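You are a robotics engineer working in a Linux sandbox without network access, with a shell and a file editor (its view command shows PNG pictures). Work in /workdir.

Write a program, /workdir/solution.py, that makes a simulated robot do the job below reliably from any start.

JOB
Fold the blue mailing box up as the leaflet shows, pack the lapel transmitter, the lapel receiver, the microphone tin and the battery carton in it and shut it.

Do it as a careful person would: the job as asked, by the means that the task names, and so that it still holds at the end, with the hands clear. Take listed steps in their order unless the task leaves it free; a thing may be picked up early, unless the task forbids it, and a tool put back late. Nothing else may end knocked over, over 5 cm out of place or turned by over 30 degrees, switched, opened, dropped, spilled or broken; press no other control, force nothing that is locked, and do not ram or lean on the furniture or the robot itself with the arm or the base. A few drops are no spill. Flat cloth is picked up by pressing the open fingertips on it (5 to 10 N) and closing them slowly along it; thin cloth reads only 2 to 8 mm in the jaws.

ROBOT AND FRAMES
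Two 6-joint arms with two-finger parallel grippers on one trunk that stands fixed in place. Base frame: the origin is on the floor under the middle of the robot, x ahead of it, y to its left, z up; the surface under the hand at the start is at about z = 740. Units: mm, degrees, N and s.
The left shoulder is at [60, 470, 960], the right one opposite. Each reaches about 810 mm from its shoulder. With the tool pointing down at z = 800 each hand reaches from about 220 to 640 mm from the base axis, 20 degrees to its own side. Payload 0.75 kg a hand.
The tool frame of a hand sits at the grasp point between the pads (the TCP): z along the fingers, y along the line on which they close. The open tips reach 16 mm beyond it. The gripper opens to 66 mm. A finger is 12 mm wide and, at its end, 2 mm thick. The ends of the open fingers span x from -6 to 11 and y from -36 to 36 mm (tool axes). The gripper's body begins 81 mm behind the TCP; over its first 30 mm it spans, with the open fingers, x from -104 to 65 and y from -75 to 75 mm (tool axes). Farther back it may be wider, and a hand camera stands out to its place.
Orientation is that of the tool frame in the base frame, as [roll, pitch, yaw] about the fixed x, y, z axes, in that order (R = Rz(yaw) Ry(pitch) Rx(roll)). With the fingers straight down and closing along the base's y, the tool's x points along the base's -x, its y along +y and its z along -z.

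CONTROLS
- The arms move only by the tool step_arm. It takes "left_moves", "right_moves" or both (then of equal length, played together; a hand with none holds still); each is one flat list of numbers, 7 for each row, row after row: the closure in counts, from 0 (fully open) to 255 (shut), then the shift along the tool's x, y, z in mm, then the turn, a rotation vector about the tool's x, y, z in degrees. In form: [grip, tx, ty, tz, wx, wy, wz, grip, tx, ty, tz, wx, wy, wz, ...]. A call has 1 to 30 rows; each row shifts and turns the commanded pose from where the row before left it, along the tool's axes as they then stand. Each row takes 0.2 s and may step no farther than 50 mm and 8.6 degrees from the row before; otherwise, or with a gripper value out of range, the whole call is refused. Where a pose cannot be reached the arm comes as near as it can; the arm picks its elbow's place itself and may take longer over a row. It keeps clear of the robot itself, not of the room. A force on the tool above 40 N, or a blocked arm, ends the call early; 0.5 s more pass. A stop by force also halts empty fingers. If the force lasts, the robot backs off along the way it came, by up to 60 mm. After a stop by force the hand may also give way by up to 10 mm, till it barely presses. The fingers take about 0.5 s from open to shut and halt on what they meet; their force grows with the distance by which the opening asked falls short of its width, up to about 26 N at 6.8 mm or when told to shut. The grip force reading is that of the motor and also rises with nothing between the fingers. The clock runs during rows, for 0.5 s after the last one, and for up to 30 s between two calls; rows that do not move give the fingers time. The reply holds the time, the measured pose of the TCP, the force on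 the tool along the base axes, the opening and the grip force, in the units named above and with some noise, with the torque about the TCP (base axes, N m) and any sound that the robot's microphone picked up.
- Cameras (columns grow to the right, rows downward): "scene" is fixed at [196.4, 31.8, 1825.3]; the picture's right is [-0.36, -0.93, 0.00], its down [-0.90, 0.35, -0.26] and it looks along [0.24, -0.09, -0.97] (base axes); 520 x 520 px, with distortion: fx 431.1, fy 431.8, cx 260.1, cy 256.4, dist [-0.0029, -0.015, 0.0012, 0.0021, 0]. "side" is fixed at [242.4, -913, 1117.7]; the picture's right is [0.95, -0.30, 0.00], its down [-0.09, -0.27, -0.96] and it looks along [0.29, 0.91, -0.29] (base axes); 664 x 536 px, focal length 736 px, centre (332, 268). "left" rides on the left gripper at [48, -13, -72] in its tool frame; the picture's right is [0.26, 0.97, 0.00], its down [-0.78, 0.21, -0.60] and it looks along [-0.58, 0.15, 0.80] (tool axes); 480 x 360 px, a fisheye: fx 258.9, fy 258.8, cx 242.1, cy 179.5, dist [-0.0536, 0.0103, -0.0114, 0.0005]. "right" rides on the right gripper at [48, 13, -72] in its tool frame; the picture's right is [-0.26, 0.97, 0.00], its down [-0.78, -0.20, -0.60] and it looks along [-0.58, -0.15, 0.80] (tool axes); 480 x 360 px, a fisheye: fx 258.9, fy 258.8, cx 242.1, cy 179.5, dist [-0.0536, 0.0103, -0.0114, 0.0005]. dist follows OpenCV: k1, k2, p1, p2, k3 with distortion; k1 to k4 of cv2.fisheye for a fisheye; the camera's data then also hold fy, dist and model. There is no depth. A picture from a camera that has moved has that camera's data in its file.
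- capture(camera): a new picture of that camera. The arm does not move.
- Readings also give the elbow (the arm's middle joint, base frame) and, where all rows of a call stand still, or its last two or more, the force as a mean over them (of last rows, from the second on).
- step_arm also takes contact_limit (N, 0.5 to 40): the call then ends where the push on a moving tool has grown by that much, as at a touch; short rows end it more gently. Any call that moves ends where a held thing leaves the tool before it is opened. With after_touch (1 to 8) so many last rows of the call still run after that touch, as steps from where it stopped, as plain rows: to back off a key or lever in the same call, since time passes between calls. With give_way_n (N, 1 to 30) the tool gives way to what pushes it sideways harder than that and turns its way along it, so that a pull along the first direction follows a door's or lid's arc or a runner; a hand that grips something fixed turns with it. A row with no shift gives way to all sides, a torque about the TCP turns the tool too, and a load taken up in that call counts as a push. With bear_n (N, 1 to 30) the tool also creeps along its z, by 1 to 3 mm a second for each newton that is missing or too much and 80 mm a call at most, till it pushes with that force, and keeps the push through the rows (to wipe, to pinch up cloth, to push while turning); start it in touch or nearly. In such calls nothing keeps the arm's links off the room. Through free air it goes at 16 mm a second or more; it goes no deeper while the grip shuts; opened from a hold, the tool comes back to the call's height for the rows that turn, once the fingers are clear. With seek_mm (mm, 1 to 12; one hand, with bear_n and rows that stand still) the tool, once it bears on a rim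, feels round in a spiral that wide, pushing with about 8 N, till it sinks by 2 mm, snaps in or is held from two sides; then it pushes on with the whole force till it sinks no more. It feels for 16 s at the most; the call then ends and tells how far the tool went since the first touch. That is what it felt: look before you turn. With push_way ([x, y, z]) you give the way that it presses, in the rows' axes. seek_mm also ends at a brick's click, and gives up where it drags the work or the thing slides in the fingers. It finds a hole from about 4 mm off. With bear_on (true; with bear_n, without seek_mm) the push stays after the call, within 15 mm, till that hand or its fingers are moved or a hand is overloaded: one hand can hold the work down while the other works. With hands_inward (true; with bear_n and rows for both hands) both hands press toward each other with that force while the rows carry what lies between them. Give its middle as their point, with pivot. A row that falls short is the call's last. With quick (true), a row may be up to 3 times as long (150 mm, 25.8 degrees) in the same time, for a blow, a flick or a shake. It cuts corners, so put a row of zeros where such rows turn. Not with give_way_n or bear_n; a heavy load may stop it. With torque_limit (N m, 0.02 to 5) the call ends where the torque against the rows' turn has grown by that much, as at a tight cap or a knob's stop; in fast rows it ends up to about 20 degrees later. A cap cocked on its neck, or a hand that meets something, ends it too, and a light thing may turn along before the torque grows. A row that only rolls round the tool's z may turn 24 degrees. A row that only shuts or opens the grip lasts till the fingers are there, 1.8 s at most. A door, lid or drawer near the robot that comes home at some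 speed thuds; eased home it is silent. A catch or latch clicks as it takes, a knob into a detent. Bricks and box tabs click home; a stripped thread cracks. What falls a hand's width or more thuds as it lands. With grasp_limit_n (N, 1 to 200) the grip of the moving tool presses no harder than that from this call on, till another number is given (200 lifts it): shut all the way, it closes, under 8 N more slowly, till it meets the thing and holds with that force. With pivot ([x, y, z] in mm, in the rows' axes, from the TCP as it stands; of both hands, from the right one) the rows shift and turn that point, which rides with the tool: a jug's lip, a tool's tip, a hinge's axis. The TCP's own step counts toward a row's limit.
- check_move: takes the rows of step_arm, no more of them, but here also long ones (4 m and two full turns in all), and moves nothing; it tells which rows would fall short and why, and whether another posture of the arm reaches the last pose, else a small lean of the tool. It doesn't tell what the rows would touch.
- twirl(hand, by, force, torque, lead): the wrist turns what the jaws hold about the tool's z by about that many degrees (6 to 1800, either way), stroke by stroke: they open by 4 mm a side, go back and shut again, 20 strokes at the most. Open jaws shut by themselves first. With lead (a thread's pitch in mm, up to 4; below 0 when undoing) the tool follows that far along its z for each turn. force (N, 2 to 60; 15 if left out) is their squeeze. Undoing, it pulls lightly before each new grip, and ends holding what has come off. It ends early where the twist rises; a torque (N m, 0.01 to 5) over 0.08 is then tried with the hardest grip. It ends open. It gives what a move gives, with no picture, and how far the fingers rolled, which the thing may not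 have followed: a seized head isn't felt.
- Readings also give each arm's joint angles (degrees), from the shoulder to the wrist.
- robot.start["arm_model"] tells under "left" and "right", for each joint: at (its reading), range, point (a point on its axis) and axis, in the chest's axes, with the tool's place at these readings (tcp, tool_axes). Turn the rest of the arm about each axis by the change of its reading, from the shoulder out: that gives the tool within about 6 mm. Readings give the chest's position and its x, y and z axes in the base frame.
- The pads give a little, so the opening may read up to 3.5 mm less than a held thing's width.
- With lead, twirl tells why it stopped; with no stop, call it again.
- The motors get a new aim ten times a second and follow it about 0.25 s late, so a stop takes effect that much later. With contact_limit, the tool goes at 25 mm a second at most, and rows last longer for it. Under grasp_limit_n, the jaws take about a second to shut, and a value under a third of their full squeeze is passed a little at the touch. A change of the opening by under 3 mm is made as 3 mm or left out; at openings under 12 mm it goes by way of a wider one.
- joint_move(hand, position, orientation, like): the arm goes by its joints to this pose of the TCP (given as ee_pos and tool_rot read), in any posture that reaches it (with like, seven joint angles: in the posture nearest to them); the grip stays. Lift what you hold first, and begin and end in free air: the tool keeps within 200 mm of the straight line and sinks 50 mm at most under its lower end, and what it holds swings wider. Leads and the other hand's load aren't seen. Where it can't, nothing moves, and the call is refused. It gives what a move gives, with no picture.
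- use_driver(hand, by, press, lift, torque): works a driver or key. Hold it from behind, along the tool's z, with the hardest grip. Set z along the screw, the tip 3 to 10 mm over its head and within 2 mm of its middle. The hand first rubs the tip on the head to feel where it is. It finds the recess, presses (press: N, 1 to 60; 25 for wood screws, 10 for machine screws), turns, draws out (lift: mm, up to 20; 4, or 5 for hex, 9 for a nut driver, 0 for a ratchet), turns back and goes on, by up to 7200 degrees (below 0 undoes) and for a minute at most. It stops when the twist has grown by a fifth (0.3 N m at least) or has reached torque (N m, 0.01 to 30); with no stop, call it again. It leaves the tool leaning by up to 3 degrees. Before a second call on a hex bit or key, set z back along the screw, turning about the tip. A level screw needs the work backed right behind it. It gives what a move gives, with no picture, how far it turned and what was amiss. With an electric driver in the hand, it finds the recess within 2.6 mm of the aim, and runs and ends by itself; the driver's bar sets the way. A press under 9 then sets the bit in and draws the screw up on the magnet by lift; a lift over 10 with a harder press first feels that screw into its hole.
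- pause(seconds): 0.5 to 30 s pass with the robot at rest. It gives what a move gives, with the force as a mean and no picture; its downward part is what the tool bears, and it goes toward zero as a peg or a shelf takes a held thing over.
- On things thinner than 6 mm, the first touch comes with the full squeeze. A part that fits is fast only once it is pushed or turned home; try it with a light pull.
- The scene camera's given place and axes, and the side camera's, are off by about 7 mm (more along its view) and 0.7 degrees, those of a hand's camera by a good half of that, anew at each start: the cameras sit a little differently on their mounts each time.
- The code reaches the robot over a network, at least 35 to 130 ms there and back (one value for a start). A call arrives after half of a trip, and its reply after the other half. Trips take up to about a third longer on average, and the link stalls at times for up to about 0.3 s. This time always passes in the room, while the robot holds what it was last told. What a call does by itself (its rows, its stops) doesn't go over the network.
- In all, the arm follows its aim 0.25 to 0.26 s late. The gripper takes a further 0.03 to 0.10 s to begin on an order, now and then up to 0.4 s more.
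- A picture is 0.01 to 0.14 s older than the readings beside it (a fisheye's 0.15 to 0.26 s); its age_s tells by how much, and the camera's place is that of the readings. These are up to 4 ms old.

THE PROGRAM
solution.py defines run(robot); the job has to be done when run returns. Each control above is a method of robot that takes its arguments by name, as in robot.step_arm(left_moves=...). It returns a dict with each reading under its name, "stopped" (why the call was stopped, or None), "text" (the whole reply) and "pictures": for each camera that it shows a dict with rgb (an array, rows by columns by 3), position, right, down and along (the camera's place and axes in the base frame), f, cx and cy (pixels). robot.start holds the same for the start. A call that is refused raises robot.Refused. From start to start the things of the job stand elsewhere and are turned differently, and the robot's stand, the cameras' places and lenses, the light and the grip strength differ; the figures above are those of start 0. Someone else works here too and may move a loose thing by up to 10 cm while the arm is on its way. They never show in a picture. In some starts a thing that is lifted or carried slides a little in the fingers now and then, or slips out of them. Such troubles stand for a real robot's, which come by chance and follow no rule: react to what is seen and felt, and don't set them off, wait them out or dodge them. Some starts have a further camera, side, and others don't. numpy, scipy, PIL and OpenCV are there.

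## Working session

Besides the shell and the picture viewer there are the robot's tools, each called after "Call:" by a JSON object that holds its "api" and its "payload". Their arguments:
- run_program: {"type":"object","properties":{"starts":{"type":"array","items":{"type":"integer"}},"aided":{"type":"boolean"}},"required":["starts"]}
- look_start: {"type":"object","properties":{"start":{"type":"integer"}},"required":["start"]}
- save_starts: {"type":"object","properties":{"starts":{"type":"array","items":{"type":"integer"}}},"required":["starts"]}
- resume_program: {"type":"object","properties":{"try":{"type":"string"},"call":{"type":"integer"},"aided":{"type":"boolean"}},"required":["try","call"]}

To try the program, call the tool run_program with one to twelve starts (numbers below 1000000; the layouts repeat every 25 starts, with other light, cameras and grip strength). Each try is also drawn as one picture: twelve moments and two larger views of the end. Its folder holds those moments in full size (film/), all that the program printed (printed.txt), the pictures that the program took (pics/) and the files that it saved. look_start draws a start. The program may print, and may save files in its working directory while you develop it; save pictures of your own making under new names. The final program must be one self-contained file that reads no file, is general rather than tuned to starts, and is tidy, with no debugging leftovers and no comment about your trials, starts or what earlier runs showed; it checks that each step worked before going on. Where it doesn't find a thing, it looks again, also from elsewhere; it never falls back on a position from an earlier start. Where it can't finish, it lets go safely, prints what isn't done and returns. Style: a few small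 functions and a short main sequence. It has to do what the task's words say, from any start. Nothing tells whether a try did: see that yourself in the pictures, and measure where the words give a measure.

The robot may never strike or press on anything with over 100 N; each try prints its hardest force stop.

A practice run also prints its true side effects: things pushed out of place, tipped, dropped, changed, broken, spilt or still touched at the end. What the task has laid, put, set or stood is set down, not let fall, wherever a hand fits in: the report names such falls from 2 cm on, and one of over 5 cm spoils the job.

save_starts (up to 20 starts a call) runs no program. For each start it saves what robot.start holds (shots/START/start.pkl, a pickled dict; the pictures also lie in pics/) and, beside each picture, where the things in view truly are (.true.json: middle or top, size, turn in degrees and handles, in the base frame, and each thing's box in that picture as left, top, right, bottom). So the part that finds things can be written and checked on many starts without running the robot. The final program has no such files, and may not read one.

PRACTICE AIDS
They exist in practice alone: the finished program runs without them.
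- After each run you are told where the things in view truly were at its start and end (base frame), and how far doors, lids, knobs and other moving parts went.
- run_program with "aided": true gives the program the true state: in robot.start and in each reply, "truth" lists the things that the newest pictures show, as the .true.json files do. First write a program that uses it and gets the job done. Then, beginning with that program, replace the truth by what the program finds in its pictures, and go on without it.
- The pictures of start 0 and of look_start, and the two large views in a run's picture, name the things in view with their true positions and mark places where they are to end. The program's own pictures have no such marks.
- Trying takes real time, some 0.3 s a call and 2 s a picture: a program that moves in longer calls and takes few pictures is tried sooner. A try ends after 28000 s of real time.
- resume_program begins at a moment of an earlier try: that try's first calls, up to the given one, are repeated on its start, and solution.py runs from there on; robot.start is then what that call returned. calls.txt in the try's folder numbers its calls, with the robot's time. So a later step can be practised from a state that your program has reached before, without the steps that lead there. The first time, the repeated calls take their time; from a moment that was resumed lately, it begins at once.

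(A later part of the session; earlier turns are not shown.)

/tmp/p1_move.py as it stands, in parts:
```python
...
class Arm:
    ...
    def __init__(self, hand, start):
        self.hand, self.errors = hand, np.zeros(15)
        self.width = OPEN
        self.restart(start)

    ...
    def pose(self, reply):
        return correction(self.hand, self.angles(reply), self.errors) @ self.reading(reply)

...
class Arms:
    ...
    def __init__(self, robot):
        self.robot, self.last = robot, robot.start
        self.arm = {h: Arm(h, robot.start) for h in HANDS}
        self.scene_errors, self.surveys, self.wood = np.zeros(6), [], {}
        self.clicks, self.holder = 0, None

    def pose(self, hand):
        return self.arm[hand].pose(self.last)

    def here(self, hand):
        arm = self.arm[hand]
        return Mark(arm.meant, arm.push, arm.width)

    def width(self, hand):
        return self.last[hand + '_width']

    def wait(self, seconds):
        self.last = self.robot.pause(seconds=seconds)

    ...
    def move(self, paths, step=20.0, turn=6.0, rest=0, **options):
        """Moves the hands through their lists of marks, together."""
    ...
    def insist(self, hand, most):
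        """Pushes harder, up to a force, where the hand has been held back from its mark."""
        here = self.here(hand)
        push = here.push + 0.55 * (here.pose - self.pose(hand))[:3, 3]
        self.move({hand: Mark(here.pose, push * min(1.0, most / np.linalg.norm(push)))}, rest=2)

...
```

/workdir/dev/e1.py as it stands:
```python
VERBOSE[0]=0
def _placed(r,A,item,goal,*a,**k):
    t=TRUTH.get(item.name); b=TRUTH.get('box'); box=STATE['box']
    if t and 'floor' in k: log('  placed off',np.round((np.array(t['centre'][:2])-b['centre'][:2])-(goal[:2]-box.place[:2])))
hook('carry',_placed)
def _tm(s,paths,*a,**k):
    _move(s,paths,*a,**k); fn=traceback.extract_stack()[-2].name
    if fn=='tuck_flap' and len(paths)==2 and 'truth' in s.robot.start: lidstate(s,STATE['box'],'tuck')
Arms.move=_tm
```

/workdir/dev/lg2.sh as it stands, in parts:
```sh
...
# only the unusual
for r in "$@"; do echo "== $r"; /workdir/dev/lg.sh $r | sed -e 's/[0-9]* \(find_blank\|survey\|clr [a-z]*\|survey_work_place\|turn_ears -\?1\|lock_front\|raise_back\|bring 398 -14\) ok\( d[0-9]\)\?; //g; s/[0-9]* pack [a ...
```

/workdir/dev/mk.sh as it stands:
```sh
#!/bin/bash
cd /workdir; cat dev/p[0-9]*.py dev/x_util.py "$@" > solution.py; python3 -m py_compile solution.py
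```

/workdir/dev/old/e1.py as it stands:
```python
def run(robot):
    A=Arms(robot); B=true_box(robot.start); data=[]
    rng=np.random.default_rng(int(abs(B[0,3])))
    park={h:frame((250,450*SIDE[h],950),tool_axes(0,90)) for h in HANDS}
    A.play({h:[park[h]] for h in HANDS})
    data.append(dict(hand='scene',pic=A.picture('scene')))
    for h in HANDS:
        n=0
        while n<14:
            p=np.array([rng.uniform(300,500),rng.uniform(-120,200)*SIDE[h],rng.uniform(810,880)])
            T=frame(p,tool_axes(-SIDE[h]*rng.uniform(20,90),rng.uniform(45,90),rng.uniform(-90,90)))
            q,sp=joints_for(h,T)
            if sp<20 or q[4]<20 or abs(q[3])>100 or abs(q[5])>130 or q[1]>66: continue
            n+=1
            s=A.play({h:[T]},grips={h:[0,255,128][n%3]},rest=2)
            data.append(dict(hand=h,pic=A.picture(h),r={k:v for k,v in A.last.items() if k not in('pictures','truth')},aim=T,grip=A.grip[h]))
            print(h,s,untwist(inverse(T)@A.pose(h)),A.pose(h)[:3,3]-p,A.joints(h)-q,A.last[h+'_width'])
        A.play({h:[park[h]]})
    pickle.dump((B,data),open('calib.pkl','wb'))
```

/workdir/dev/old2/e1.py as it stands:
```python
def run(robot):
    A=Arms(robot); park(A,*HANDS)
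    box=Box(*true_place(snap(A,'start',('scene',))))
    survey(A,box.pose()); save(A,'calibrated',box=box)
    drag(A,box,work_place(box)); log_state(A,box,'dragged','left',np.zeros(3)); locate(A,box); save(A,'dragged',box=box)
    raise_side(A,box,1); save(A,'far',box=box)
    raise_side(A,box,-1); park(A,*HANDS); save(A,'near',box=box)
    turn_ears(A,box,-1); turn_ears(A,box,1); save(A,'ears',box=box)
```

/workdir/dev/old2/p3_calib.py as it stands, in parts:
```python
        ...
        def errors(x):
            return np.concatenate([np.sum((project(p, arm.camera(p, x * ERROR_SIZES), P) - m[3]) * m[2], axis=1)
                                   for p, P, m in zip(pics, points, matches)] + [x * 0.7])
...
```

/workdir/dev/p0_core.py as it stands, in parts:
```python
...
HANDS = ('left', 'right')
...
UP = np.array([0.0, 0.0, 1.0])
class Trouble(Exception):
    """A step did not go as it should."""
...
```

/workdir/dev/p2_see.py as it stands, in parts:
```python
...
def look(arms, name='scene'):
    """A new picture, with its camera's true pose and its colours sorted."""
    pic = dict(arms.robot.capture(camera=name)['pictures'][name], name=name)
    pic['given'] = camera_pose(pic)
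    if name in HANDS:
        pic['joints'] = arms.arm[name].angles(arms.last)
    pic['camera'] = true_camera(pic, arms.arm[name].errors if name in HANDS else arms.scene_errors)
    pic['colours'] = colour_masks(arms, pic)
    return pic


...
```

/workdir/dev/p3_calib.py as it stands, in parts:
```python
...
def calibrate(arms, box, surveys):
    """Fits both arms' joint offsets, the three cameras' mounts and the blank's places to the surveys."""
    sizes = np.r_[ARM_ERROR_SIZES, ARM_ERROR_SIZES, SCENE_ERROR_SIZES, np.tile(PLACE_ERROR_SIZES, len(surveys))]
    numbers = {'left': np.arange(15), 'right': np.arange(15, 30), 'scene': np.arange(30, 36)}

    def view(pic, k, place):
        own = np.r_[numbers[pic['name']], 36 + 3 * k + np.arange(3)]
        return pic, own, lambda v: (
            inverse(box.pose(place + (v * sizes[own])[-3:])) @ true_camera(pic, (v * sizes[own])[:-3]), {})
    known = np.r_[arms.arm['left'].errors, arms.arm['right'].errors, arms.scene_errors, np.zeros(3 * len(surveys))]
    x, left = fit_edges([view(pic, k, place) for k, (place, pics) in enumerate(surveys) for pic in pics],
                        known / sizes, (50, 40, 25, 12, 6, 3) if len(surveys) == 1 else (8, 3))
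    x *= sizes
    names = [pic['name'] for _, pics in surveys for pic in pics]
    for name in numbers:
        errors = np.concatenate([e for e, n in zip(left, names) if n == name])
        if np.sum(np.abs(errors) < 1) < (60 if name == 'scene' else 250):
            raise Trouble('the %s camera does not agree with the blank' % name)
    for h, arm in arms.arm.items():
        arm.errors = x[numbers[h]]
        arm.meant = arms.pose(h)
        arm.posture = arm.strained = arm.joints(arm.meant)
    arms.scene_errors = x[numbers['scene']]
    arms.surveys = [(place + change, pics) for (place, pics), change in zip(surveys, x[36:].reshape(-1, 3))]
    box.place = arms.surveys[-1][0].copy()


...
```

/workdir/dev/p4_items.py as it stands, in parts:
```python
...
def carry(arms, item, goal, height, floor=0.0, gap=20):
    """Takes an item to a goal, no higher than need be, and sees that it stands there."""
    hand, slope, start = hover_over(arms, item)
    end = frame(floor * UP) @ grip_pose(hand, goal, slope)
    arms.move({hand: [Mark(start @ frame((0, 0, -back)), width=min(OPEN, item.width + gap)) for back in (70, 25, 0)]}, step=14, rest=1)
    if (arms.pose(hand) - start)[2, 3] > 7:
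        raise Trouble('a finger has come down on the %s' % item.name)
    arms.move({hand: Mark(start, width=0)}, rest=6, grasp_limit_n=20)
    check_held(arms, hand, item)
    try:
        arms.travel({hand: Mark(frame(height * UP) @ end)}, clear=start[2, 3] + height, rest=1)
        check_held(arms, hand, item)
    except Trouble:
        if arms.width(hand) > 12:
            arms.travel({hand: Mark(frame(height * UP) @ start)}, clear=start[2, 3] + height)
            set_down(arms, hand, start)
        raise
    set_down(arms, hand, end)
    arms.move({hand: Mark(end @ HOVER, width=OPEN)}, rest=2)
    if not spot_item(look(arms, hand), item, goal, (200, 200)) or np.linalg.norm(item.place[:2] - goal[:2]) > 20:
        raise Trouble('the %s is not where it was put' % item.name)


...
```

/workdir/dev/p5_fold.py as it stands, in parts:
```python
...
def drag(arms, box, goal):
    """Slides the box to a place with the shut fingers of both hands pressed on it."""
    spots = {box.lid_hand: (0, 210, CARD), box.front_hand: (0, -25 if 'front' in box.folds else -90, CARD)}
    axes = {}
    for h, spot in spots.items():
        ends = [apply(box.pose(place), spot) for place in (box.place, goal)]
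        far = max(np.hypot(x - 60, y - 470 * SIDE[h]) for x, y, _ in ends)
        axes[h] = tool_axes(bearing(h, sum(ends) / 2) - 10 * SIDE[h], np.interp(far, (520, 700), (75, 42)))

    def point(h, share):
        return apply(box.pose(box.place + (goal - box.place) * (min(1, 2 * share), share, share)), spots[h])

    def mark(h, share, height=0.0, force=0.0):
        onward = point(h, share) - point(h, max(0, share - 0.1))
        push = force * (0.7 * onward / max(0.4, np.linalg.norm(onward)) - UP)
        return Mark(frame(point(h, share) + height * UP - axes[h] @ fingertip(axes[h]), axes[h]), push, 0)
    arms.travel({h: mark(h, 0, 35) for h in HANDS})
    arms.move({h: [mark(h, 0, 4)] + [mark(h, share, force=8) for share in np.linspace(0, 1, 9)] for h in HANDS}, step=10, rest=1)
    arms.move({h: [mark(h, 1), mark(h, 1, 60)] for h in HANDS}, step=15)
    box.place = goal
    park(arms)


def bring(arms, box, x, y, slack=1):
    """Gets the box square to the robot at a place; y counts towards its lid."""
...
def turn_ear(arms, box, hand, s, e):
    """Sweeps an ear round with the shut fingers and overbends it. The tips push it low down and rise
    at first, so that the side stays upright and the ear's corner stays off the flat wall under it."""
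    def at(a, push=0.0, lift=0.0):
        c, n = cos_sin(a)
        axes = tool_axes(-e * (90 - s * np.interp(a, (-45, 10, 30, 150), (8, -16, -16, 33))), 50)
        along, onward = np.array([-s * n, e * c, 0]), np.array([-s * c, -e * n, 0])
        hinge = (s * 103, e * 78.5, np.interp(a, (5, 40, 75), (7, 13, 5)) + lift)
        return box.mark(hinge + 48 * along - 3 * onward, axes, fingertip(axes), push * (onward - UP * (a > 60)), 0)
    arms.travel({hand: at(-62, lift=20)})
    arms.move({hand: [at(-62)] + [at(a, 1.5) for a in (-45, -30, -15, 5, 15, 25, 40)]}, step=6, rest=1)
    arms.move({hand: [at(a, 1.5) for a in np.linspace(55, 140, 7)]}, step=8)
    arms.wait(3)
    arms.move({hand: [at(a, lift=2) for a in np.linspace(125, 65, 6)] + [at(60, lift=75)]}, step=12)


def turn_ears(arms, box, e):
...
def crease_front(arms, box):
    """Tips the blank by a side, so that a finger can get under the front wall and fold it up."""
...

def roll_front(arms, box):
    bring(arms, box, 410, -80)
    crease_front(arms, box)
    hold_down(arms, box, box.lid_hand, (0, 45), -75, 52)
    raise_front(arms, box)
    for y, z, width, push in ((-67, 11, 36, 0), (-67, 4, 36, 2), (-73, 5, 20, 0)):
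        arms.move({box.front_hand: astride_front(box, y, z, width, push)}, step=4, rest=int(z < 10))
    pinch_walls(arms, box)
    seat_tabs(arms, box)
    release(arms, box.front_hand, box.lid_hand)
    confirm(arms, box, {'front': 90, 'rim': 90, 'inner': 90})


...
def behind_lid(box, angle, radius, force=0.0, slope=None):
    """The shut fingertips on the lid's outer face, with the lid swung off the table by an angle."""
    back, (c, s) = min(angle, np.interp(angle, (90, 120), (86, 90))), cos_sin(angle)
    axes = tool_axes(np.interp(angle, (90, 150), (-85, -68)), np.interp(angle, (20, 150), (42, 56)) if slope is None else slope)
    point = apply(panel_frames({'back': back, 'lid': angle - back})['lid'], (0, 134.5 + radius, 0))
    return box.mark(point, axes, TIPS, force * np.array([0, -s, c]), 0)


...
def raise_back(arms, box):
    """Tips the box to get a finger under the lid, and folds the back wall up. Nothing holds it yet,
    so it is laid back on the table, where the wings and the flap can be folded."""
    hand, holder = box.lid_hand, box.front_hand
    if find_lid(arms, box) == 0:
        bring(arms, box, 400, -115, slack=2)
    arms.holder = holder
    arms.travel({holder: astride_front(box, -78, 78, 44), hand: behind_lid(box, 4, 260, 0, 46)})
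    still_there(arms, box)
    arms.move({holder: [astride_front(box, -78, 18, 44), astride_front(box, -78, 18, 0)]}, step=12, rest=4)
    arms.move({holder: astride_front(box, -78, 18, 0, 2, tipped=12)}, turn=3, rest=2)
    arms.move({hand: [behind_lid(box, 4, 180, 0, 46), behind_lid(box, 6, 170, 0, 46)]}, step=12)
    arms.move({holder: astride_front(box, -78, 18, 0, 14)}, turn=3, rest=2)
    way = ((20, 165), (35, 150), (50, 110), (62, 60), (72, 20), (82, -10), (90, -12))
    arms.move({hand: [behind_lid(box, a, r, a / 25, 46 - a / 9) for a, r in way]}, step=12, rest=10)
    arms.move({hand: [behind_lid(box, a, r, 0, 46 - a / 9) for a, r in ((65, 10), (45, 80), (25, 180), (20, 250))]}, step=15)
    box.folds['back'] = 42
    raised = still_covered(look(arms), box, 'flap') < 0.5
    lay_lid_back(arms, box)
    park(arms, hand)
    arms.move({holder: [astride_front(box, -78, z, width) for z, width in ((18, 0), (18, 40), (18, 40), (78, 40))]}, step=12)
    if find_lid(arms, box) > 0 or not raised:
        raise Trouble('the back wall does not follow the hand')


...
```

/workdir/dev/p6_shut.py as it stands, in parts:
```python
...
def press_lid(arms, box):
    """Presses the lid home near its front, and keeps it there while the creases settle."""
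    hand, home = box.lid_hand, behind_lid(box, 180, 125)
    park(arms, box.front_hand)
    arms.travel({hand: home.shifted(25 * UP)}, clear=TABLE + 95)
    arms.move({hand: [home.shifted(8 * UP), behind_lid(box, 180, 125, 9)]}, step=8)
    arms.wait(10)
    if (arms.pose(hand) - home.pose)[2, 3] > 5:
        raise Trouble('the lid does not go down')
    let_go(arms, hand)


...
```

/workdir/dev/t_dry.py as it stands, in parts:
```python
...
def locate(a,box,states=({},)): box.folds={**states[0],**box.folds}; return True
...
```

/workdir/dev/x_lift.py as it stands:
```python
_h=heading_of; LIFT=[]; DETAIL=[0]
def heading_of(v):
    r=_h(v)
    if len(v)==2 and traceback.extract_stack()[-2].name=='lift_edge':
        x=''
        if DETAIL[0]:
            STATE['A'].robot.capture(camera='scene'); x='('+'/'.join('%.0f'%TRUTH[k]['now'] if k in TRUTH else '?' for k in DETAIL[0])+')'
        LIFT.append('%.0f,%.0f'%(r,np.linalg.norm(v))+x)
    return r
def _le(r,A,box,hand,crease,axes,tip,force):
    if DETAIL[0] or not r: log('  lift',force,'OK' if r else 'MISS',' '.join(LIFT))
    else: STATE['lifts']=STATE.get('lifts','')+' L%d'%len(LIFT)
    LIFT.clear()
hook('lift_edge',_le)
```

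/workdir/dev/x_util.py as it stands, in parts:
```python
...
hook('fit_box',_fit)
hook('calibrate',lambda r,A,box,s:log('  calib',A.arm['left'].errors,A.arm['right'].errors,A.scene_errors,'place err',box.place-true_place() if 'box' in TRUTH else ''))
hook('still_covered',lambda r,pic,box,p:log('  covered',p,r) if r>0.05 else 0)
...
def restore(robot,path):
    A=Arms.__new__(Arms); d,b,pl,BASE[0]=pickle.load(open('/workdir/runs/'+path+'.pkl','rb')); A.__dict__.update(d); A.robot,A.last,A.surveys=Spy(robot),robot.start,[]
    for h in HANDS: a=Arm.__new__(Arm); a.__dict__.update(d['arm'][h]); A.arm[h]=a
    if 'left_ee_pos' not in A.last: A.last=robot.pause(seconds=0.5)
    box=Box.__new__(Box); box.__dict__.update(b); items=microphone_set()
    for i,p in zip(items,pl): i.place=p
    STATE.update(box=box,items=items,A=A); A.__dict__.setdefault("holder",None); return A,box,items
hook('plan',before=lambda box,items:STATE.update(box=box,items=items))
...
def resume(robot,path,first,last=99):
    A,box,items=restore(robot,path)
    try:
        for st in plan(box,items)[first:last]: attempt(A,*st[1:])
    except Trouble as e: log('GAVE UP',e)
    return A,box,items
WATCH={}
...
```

```bash
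cd /workdir; python3 - <<'E'
def edit(p,*pairs):
    s=open(p).read()
    for a,b in zip(pairs[::2],pairs[1::2]):
        assert s.count(a)==1,(p,a,s.count(a)); s=s.replace(a,b)
    open(p,'w').write(s)
open('/workdir/dev/ed.py','w').write('''def edit(p,*pairs):
    p='/workdir/dev/'+p; s=open(p).read()
    for a,b in zip(pairs[::2],pairs[1::2]):
        assert s.count(a)==1,(p,a,s.count(a)); s=s.replace(a,b)
    open(p,'w').write(s)
''')
edit('dev/p1_move.py',"self.hand, self.errors = hand, np.zeros(15)","self.hand, self.errors = hand, np.zeros(9)",
"        self.scene_errors, self.surveys, self.wood = np.zeros(6), [], {}\n        self.clicks, self.holder = 0, None",
"        self.camera_errors = {'left': np.zeros(15), 'right': np.zeros(15), 'scene': np.zeros(6)}\n        self.surveys, self.wood, self.clicks, self.holder = [], {}, 0, None",
"    def width(self, hand):\n",'''    def lag(self, hand):
        """From where a hand is meant to be to where it is."""
        return (self.pose(hand) - self.arm[hand].meant)[:3, 3]

    def width(self, hand):
''',
"here.push + 0.55 * (here.pose - self.pose(hand))[:3, 3]","here.push - 0.55 * self.lag(hand)")
edit('dev/p2_see.py',"arms.arm[name].errors if name in HANDS else arms.scene_errors","arms.camera_errors[name]")
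edit('dev/p3_calib.py',"np.r_[arms.arm['left'].errors, arms.arm['right'].errors, arms.scene_errors, np.zeros(3 * len(surveys))]",
"np.concatenate([arms.camera_errors[name] for name in numbers] + [np.zeros(3 * len(surveys))])",
"        arm.errors = x[numbers[h]]\n","        arm.errors = x[numbers[h][:9]]\n",
"    arms.scene_errors = x[numbers['scene']]\n","    arms.camera_errors = {name: x[own] for name, own in numbers.items()}\n")
edit('dev/p4_items.py',"(arms.pose(hand) - start)[2, 3] > 7","arms.lag(hand)[2] > 7")
edit('dev/p6_shut.py',"(arms.pose(hand) - home.pose)[2, 3] > 5","arms.lag(hand)[2] > 5")
edit('dev/p5_fold.py','''"""Slides the box to a place with the shut fingers of both hands pressed on it."""''',
'''"""Slides the box to a place with the shut fingers of both hands pressed on it.
    The touch also tells how high the fingertips truly are."""''',
"""step=10, rest=1)
    arms.move({h: [mark(h, 1), mark(h, 1, 60)]""","""step=10, rest=1)
    for h in HANDS:
        if abs(arms.lag(h)[2]) < 5:
            arms.arm[h].errors[8] -= arms.lag(h)[2]
    arms.move({h: [mark(h, 1), mark(h, 1, 60)]""",
"(7, 13, 5)) + lift","(7, 13, 11)) + lift","push * (onward - UP * (a > 60))","push * onward",
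'''The tips push it low down and rise
    at first, so that the side stays upright and the ear's corner stays off the flat wall under it."""''',
'''The tips push it low down and rise
    at first, so that its corner stays off the flat wall under it and they stay out of the base's slots."""''',
"""    arms.wait(3)
""","""    arms.wait(3)
    if np.linalg.norm(arms.lag(hand)) > 14:
        raise Trouble('an ear does not go round')
""",
"""def roll_front(arms, box):
    bring(arms, box, 410, -80)
    crease_front(arms, box)
""","""def roll_front(arms, box):
    if 'front' in box.folds:
        turn_ears(arms, box, -1, again=True)
    bring(arms, box, 410, -80)
    crease_front(arms, box)
""")
E
python3 - <<'E'
import sys; sys.path.insert(0,'/workdir/dev')
from ed import edit
edit('x_util.py',"A.arm['left'].errors,A.arm['right'].errors,A.scene_errors,","A.arm['left'].errors,A.arm['right'].errors,",
'A.__dict__.setdefault("holder",None);','A.__dict__.setdefault("holder",None); A.__dict__.setdefault("camera_errors",dict({h:A.arm[h].errors.copy() for h in HANDS},scene=d.get("scene_errors")));')
E
grep -n "'front'" dev/p5_fold.py; python3 dev/fl.py 088_start9 296 312 | cut -c1-130
```

```text
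17:    spots = {box.lid_hand: (0, 210, CARD), box.front_hand: (0, -25 if 'front' in box.folds else -90, CARD)}
202:    ears = {('back' if e > 0 else 'front') + ' ear' + SIGN[s]: s for s in (1, -1)}
238:    box.folds['front'] = 40
289:    if 'front' in box.folds:
300:    confirm(arms, box, {'front': 90, 'rim': 90, 'inner': 90})
297 _tm  L* F[-4 2 2] p[0 0 0] e[-3 -2 1] w0 R* F[0 0 3] p[0 0 0] e[-2 -2 -1] w44
299 _tm  R* F[4 1 7] p[0 0 0] e[-1 0 0] w8
300 _tm  R* F[6 4 -1] p[0 0 -2] e[0 -2 0] w8
301 _tm  L* F[-2 4 -5] p[0 0 0] e[2 5 0] w0 R  F[5 3 -1] p[0 0 -2] e[1 -3 0] w8
302 _tm  R* F[-5 -7 20] p[0 0 -14] e[1 -5 0] w8
303 _tm  L* F[-6 10 7] p[0 -4 0] e[1 -1 5] w0 R  F[-4 -6 20] p[0 0 -14] e[1 -4 0] w8
304 _tm  L* F[-5 9 7] p[0 -4 0] e[1 -1 5] w0 R  F[-4 -5 20] p[0 0 -14] e[1 -4 0] w8
305 _tm  L* F[7 -2 -4] p[0 0 0] e[-1 0 0] w0 R  F[-4 -5 20] p[0 0 -14] e[1 -4 0] w8
307 _tm  L* F[1 -2 4] p[0 0 0] e[-3 -4 0] w0 R  F[-4 -5 20] p[0 0 -14] e[1 -4 0] w8
308 _tm  L* F[4 0 13] p[0 0 -8] e[2 5 -2] w0 R  F[-1 -4 19] p[0 0 -14] e[1 -4 0] w8
310 _tm  L* F[5 0 1] p[0 0 0] e[-1 -1 -3] w0 R  F[-2 -5 20] p[0 0 -14] e[1 -4 0] w8
311 _tm  R* F[0 -1 -5] p[0 0 0] e[-2 -1 -2] w40
312 _tm  R* F[6 1 1] p[0 0 0] e[-1 0 0] w40
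```

```bash
cd /workdir; python3 - <<'E'
import sys; sys.path.insert(0,'/workdir/dev')
from ed import edit
edit('p5_fold.py',"""    if 'front' in box.folds:
        turn_ears(arms, box, -1, again=True)
""","""    if 'front' in box.folds:
        locate(arms, box, [{'front': front, 'rim': rim, 'inner': rim} for front, rim in ((0, 0), (38, 0), (90, 90))])
        if box.folds['front'] == 90:
            return
        if box.folds['front'] == 0:
            box.folds.update({'front ear+': 40, 'front ear-': 40})
            turn_ears(arms, box, -1)
""",
"def roll_front(arms, box):\n",'''def roll_front(arms, box):
    """Rolls the front wall in. If it has stayed flat at an earlier try, an ear may be in its way."""
''',
"""    way = ((20, 165), (35, 150), (50, 110), (62, 60), (72, 20), (82, -10), (90, -12))
    arms.move({hand: [behind_lid(box, a, r, a / 25, 46 - a / 9) for a, r in way]}, step=12, rest=10)
    arms.move({hand: [behind_lid(box, a, r, 0, 46 - a / 9) for a, r in ((65, 10), (45, 80), (25, 180), (20, 250))]}, step=15)
""","""    way = ((20, 165, 40), (35, 150, 25), (50, 112, 8), (62, 60, 12), (72, 20, 22), (82, -10, 32), (90, -12, 36))
    arms.move({hand: [behind_lid(box, a, r, a / 25, slope) for a, r, slope in way]}, step=12, rest=10)
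    arms.move({hand: [behind_lid(box, a, r, 0, slope) for a, r, slope in ((60, 10, 26), (35, 100, 22), (20, 250, 40))]}, step=15)
""")
E
V=1 python3 dev/t_dry.py 12:13 0 13 | grep -A2 "raise_back"
cat > dev/e2.py <<'E'
def run(robot):
    VERBOSE[0]=0
    WATCH['raise_back']=['scene']; WATCH['lay_lid_back']=['scene']
    resume(robot,'088_start9/c289',12,13)
E
dev/mk.sh dev/e2.py; ls runs/088_start9/c28*
```

```text
0 raise_back [] hands 115 
   left  spare  59 q2max  45 q3max 138 q4    0.. 121 q5   23..  71 q6 -154..   3 jump  11 | body z  31 plate  92 leaflet 162
   right spare 111 q2max  44 q3max 138 q4    0..  22 q5   12..  70 q6  -33..  38 jump   6 | body z  53 plate 133 leaflet 118
--
13 raise_back [] hands 119 
   left  spare 127 q2max  40 q3max 138 q4    0..  16 q5   22..  70 q6  -17..  38 jump   6 | body z  63 plate 143 leaflet 111
   right spare  59 q2max  45 q3max 138 q4    0.. 121 q5   28..  71 q6 -154..   3 jump  11 | body z  31 plate  94 leaflet 162
runs/088_start9/c289.pkl
```

Call:
{"api": "resume_program", "payload": {"try": "088_start9", "call": 289, "aided": true}}

```text
start 9: the program ran to its end; ended at 724 s after 32 calls; force stops 0; side effects: none; picture: runs/090_start9/film.png
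truly, at the start (base frame, mm): blue mailing box middle [362.0, 77.0, 741.0], turned -12.0 degrees; lapel transmitter middle [373.0, -286.0, 750.0], turned 49.0 degrees; blue mailing box inside top [362.0, 79.0, 743.0], turned -12.0 degrees; lapel receiver middle [541.0, -254.0, 750.0], turned 1.0 degrees; microphone tin middle [664.0, 331.0, 749.0], turned -170.0 degrees; battery carton middle [316.0, 447.0, 748.0], turned -45.0 degrees; blue mailing box lid middle [406.0, 284.0, 741.0], turned to 0.0 degrees (shut 90.0, open 0.0); blue mailing box right lid wing middle [522.0, 262.0, 741.0], turned to 0.0 degrees (shut 90.0, open 0.0); blue mailing box lid flap middle [427.0, 380.0, 741.0], turned to 0.0 degrees (shut 90.0, open 0.0); blue mailing box back wall middle [385.0, 183.0, 741.0], turned to -0.0 degrees (shut 90.0, open 0.0); blue mailing box right back ear middle [510.0, 156.0, 741.0], turned to 0.0 degrees (shut 90.0, open 0.0); blue mailing box left lid wing middle [292.0, 312.0, 741.0], turned to 0.0 degrees (shut 90.0, open 0.0); blue mailing box wall top middle [333.0, -58.0, 741.0], turned to -0.0 degrees (shut 90.0, open 0.0); blue mailing box inner wall middle [327.0, -86.0, 741.0], turned to -0.0 degrees (shut 90.0, open 0.0); blue mailing box front wall middle [339.0, -29.0, 741.0], turned to -0.0 degrees (shut 90.0, open 0.0); blue mailing box left front ear middle [214.0, -1.0, 741.0], turned to -0.0 degrees (shut 90.0, open 0.0)
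truly, at the end (base frame, mm): blue mailing box middle [409.0, -114.0, 741.0], turned -1.0 degrees; lapel transmitter middle [378.0, -444.0, 750.0], turned 94.0 degrees; blue mailing box inside top [409.0, -113.0, 743.0], turned -1.0 degrees; lapel receiver middle [485.0, -444.0, 750.0], turned -87.0 degrees; microphone tin middle [533.0, 438.0, 749.0], turned -161.0 degrees; battery carton middle [316.0, 447.0, 748.0], turned -45.0 degrees; blue mailing box left front ear middle [336.0, -192.0, 768.0], turned to 89.6 degrees (shut 90.0, open 0.0); blue mailing box wall top middle [408.0, -193.0, 795.0], turned to 89.9 degrees (shut 90.0, open 0.0); blue mailing box front wall middle [408.0, -196.0, 768.0], turned to 89.5 degrees (shut 90.0, open 0.0); blue mailing box inner wall middle [408.0, -189.0, 768.0], turned to 89.3 degrees (shut 90.0, open 0.0); blue mailing box lid flap middle [413.0, 195.0, 742.0], turned to 0.9 degrees (shut 90.0, open 0.0); blue mailing box left side middle [307.0, -113.0, 768.0], turned to 89.9 degrees (shut 90.0, open 0.0); blue mailing box right front ear middle [480.0, -194.0, 768.0], turned to 89.6 degrees (shut 90.0, open 0.0); blue mailing box left lid wing middle [295.0, 102.0, 742.0], turned to 0.2 degrees (shut 90.0, open 0.0); blue mailing box lid middle [412.0, 97.0, 742.0], turned to -0.6 degrees (shut 90.0, open 0.0)
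truly, parts that move: blue mailing box lid turns from 90 (shut) to 0 (open) degrees: 0 at the start, -0.6 to 8.5 on the way, -0.6 at the end; blue mailing box right lid wing turns from 90 (shut) to 0 (open) degrees: 0 at the start, 0 to 0.3 on the way, 0.2 at the end; blue mailing box lid flap turns from 90 (shut) to 0 (open) degrees: 0 at the start, 0 to 1.3 on the way, 0.9 at the end; blue mailing box back wall turns from 90 (shut) to 0 (open) degrees: -0 at the start, -0.1 to 89.5 on the way, 0.5 at the end; blue mailing box right back ear turns from 90 (shut) to 0 (open) degrees: 0 at the start, -71.9 to 150.8 on the way, 85.8 at the end; blue mailing box left lid wing turns from 90 (shut) to 0 (open) degrees: 0 at the start, 0 to 0.3 on the way, 0.2 at the end; blue mailing box wall top turns from 90 (shut) to 0 (open) degrees: -0 at the start, -0 to 97.1 on the way, 89.9 at the end; blue mailing box inner wall turns from 90 (shut) to 0 (open) degrees: -0 at the start, -0 to 109.3 on the way, 89.3 at the end
```

```bash
cd /workdir; cat runs/090_start9/log.txt | sed 's/ [LR][BF]ear=[0-9]*//g; s/ [LR]side=[0-9]*//g; s/ \(Fw\|inw\|wtop\)=[0-9]*//g'
```

```text
> 289 raise_back
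# 300 raise_back w [8.4] [406.0, -111.0] 0.0
# 302 raise_back w [8.4] [407.0, -113.0] 0.0 tilt 11
# 304 raise_back w [0.0] [409.0, -116.0] -1.0 tilt 11
# 306 raise_back w [8.4] [409.0, -116.0] -1.0 lid=8
# 309 raise_back w [0.0] [409.0, -116.0] -1.0 Bw=90
# 311 raise_back w [0.0] [409.0, -116.0] -1.0
# 315 lay_lid_back w [0.0] [409.0, -115.0] -1.0
# 319 raise_back w [40.3] [409.0, -114.0] -1.0
< ok 36s d1 [409.0, -114.0] -1.0
```

```bash
cd /workdir; dev/mk.sh dev/x_lift.py dev/e1.py
```

```text
(no output)
```

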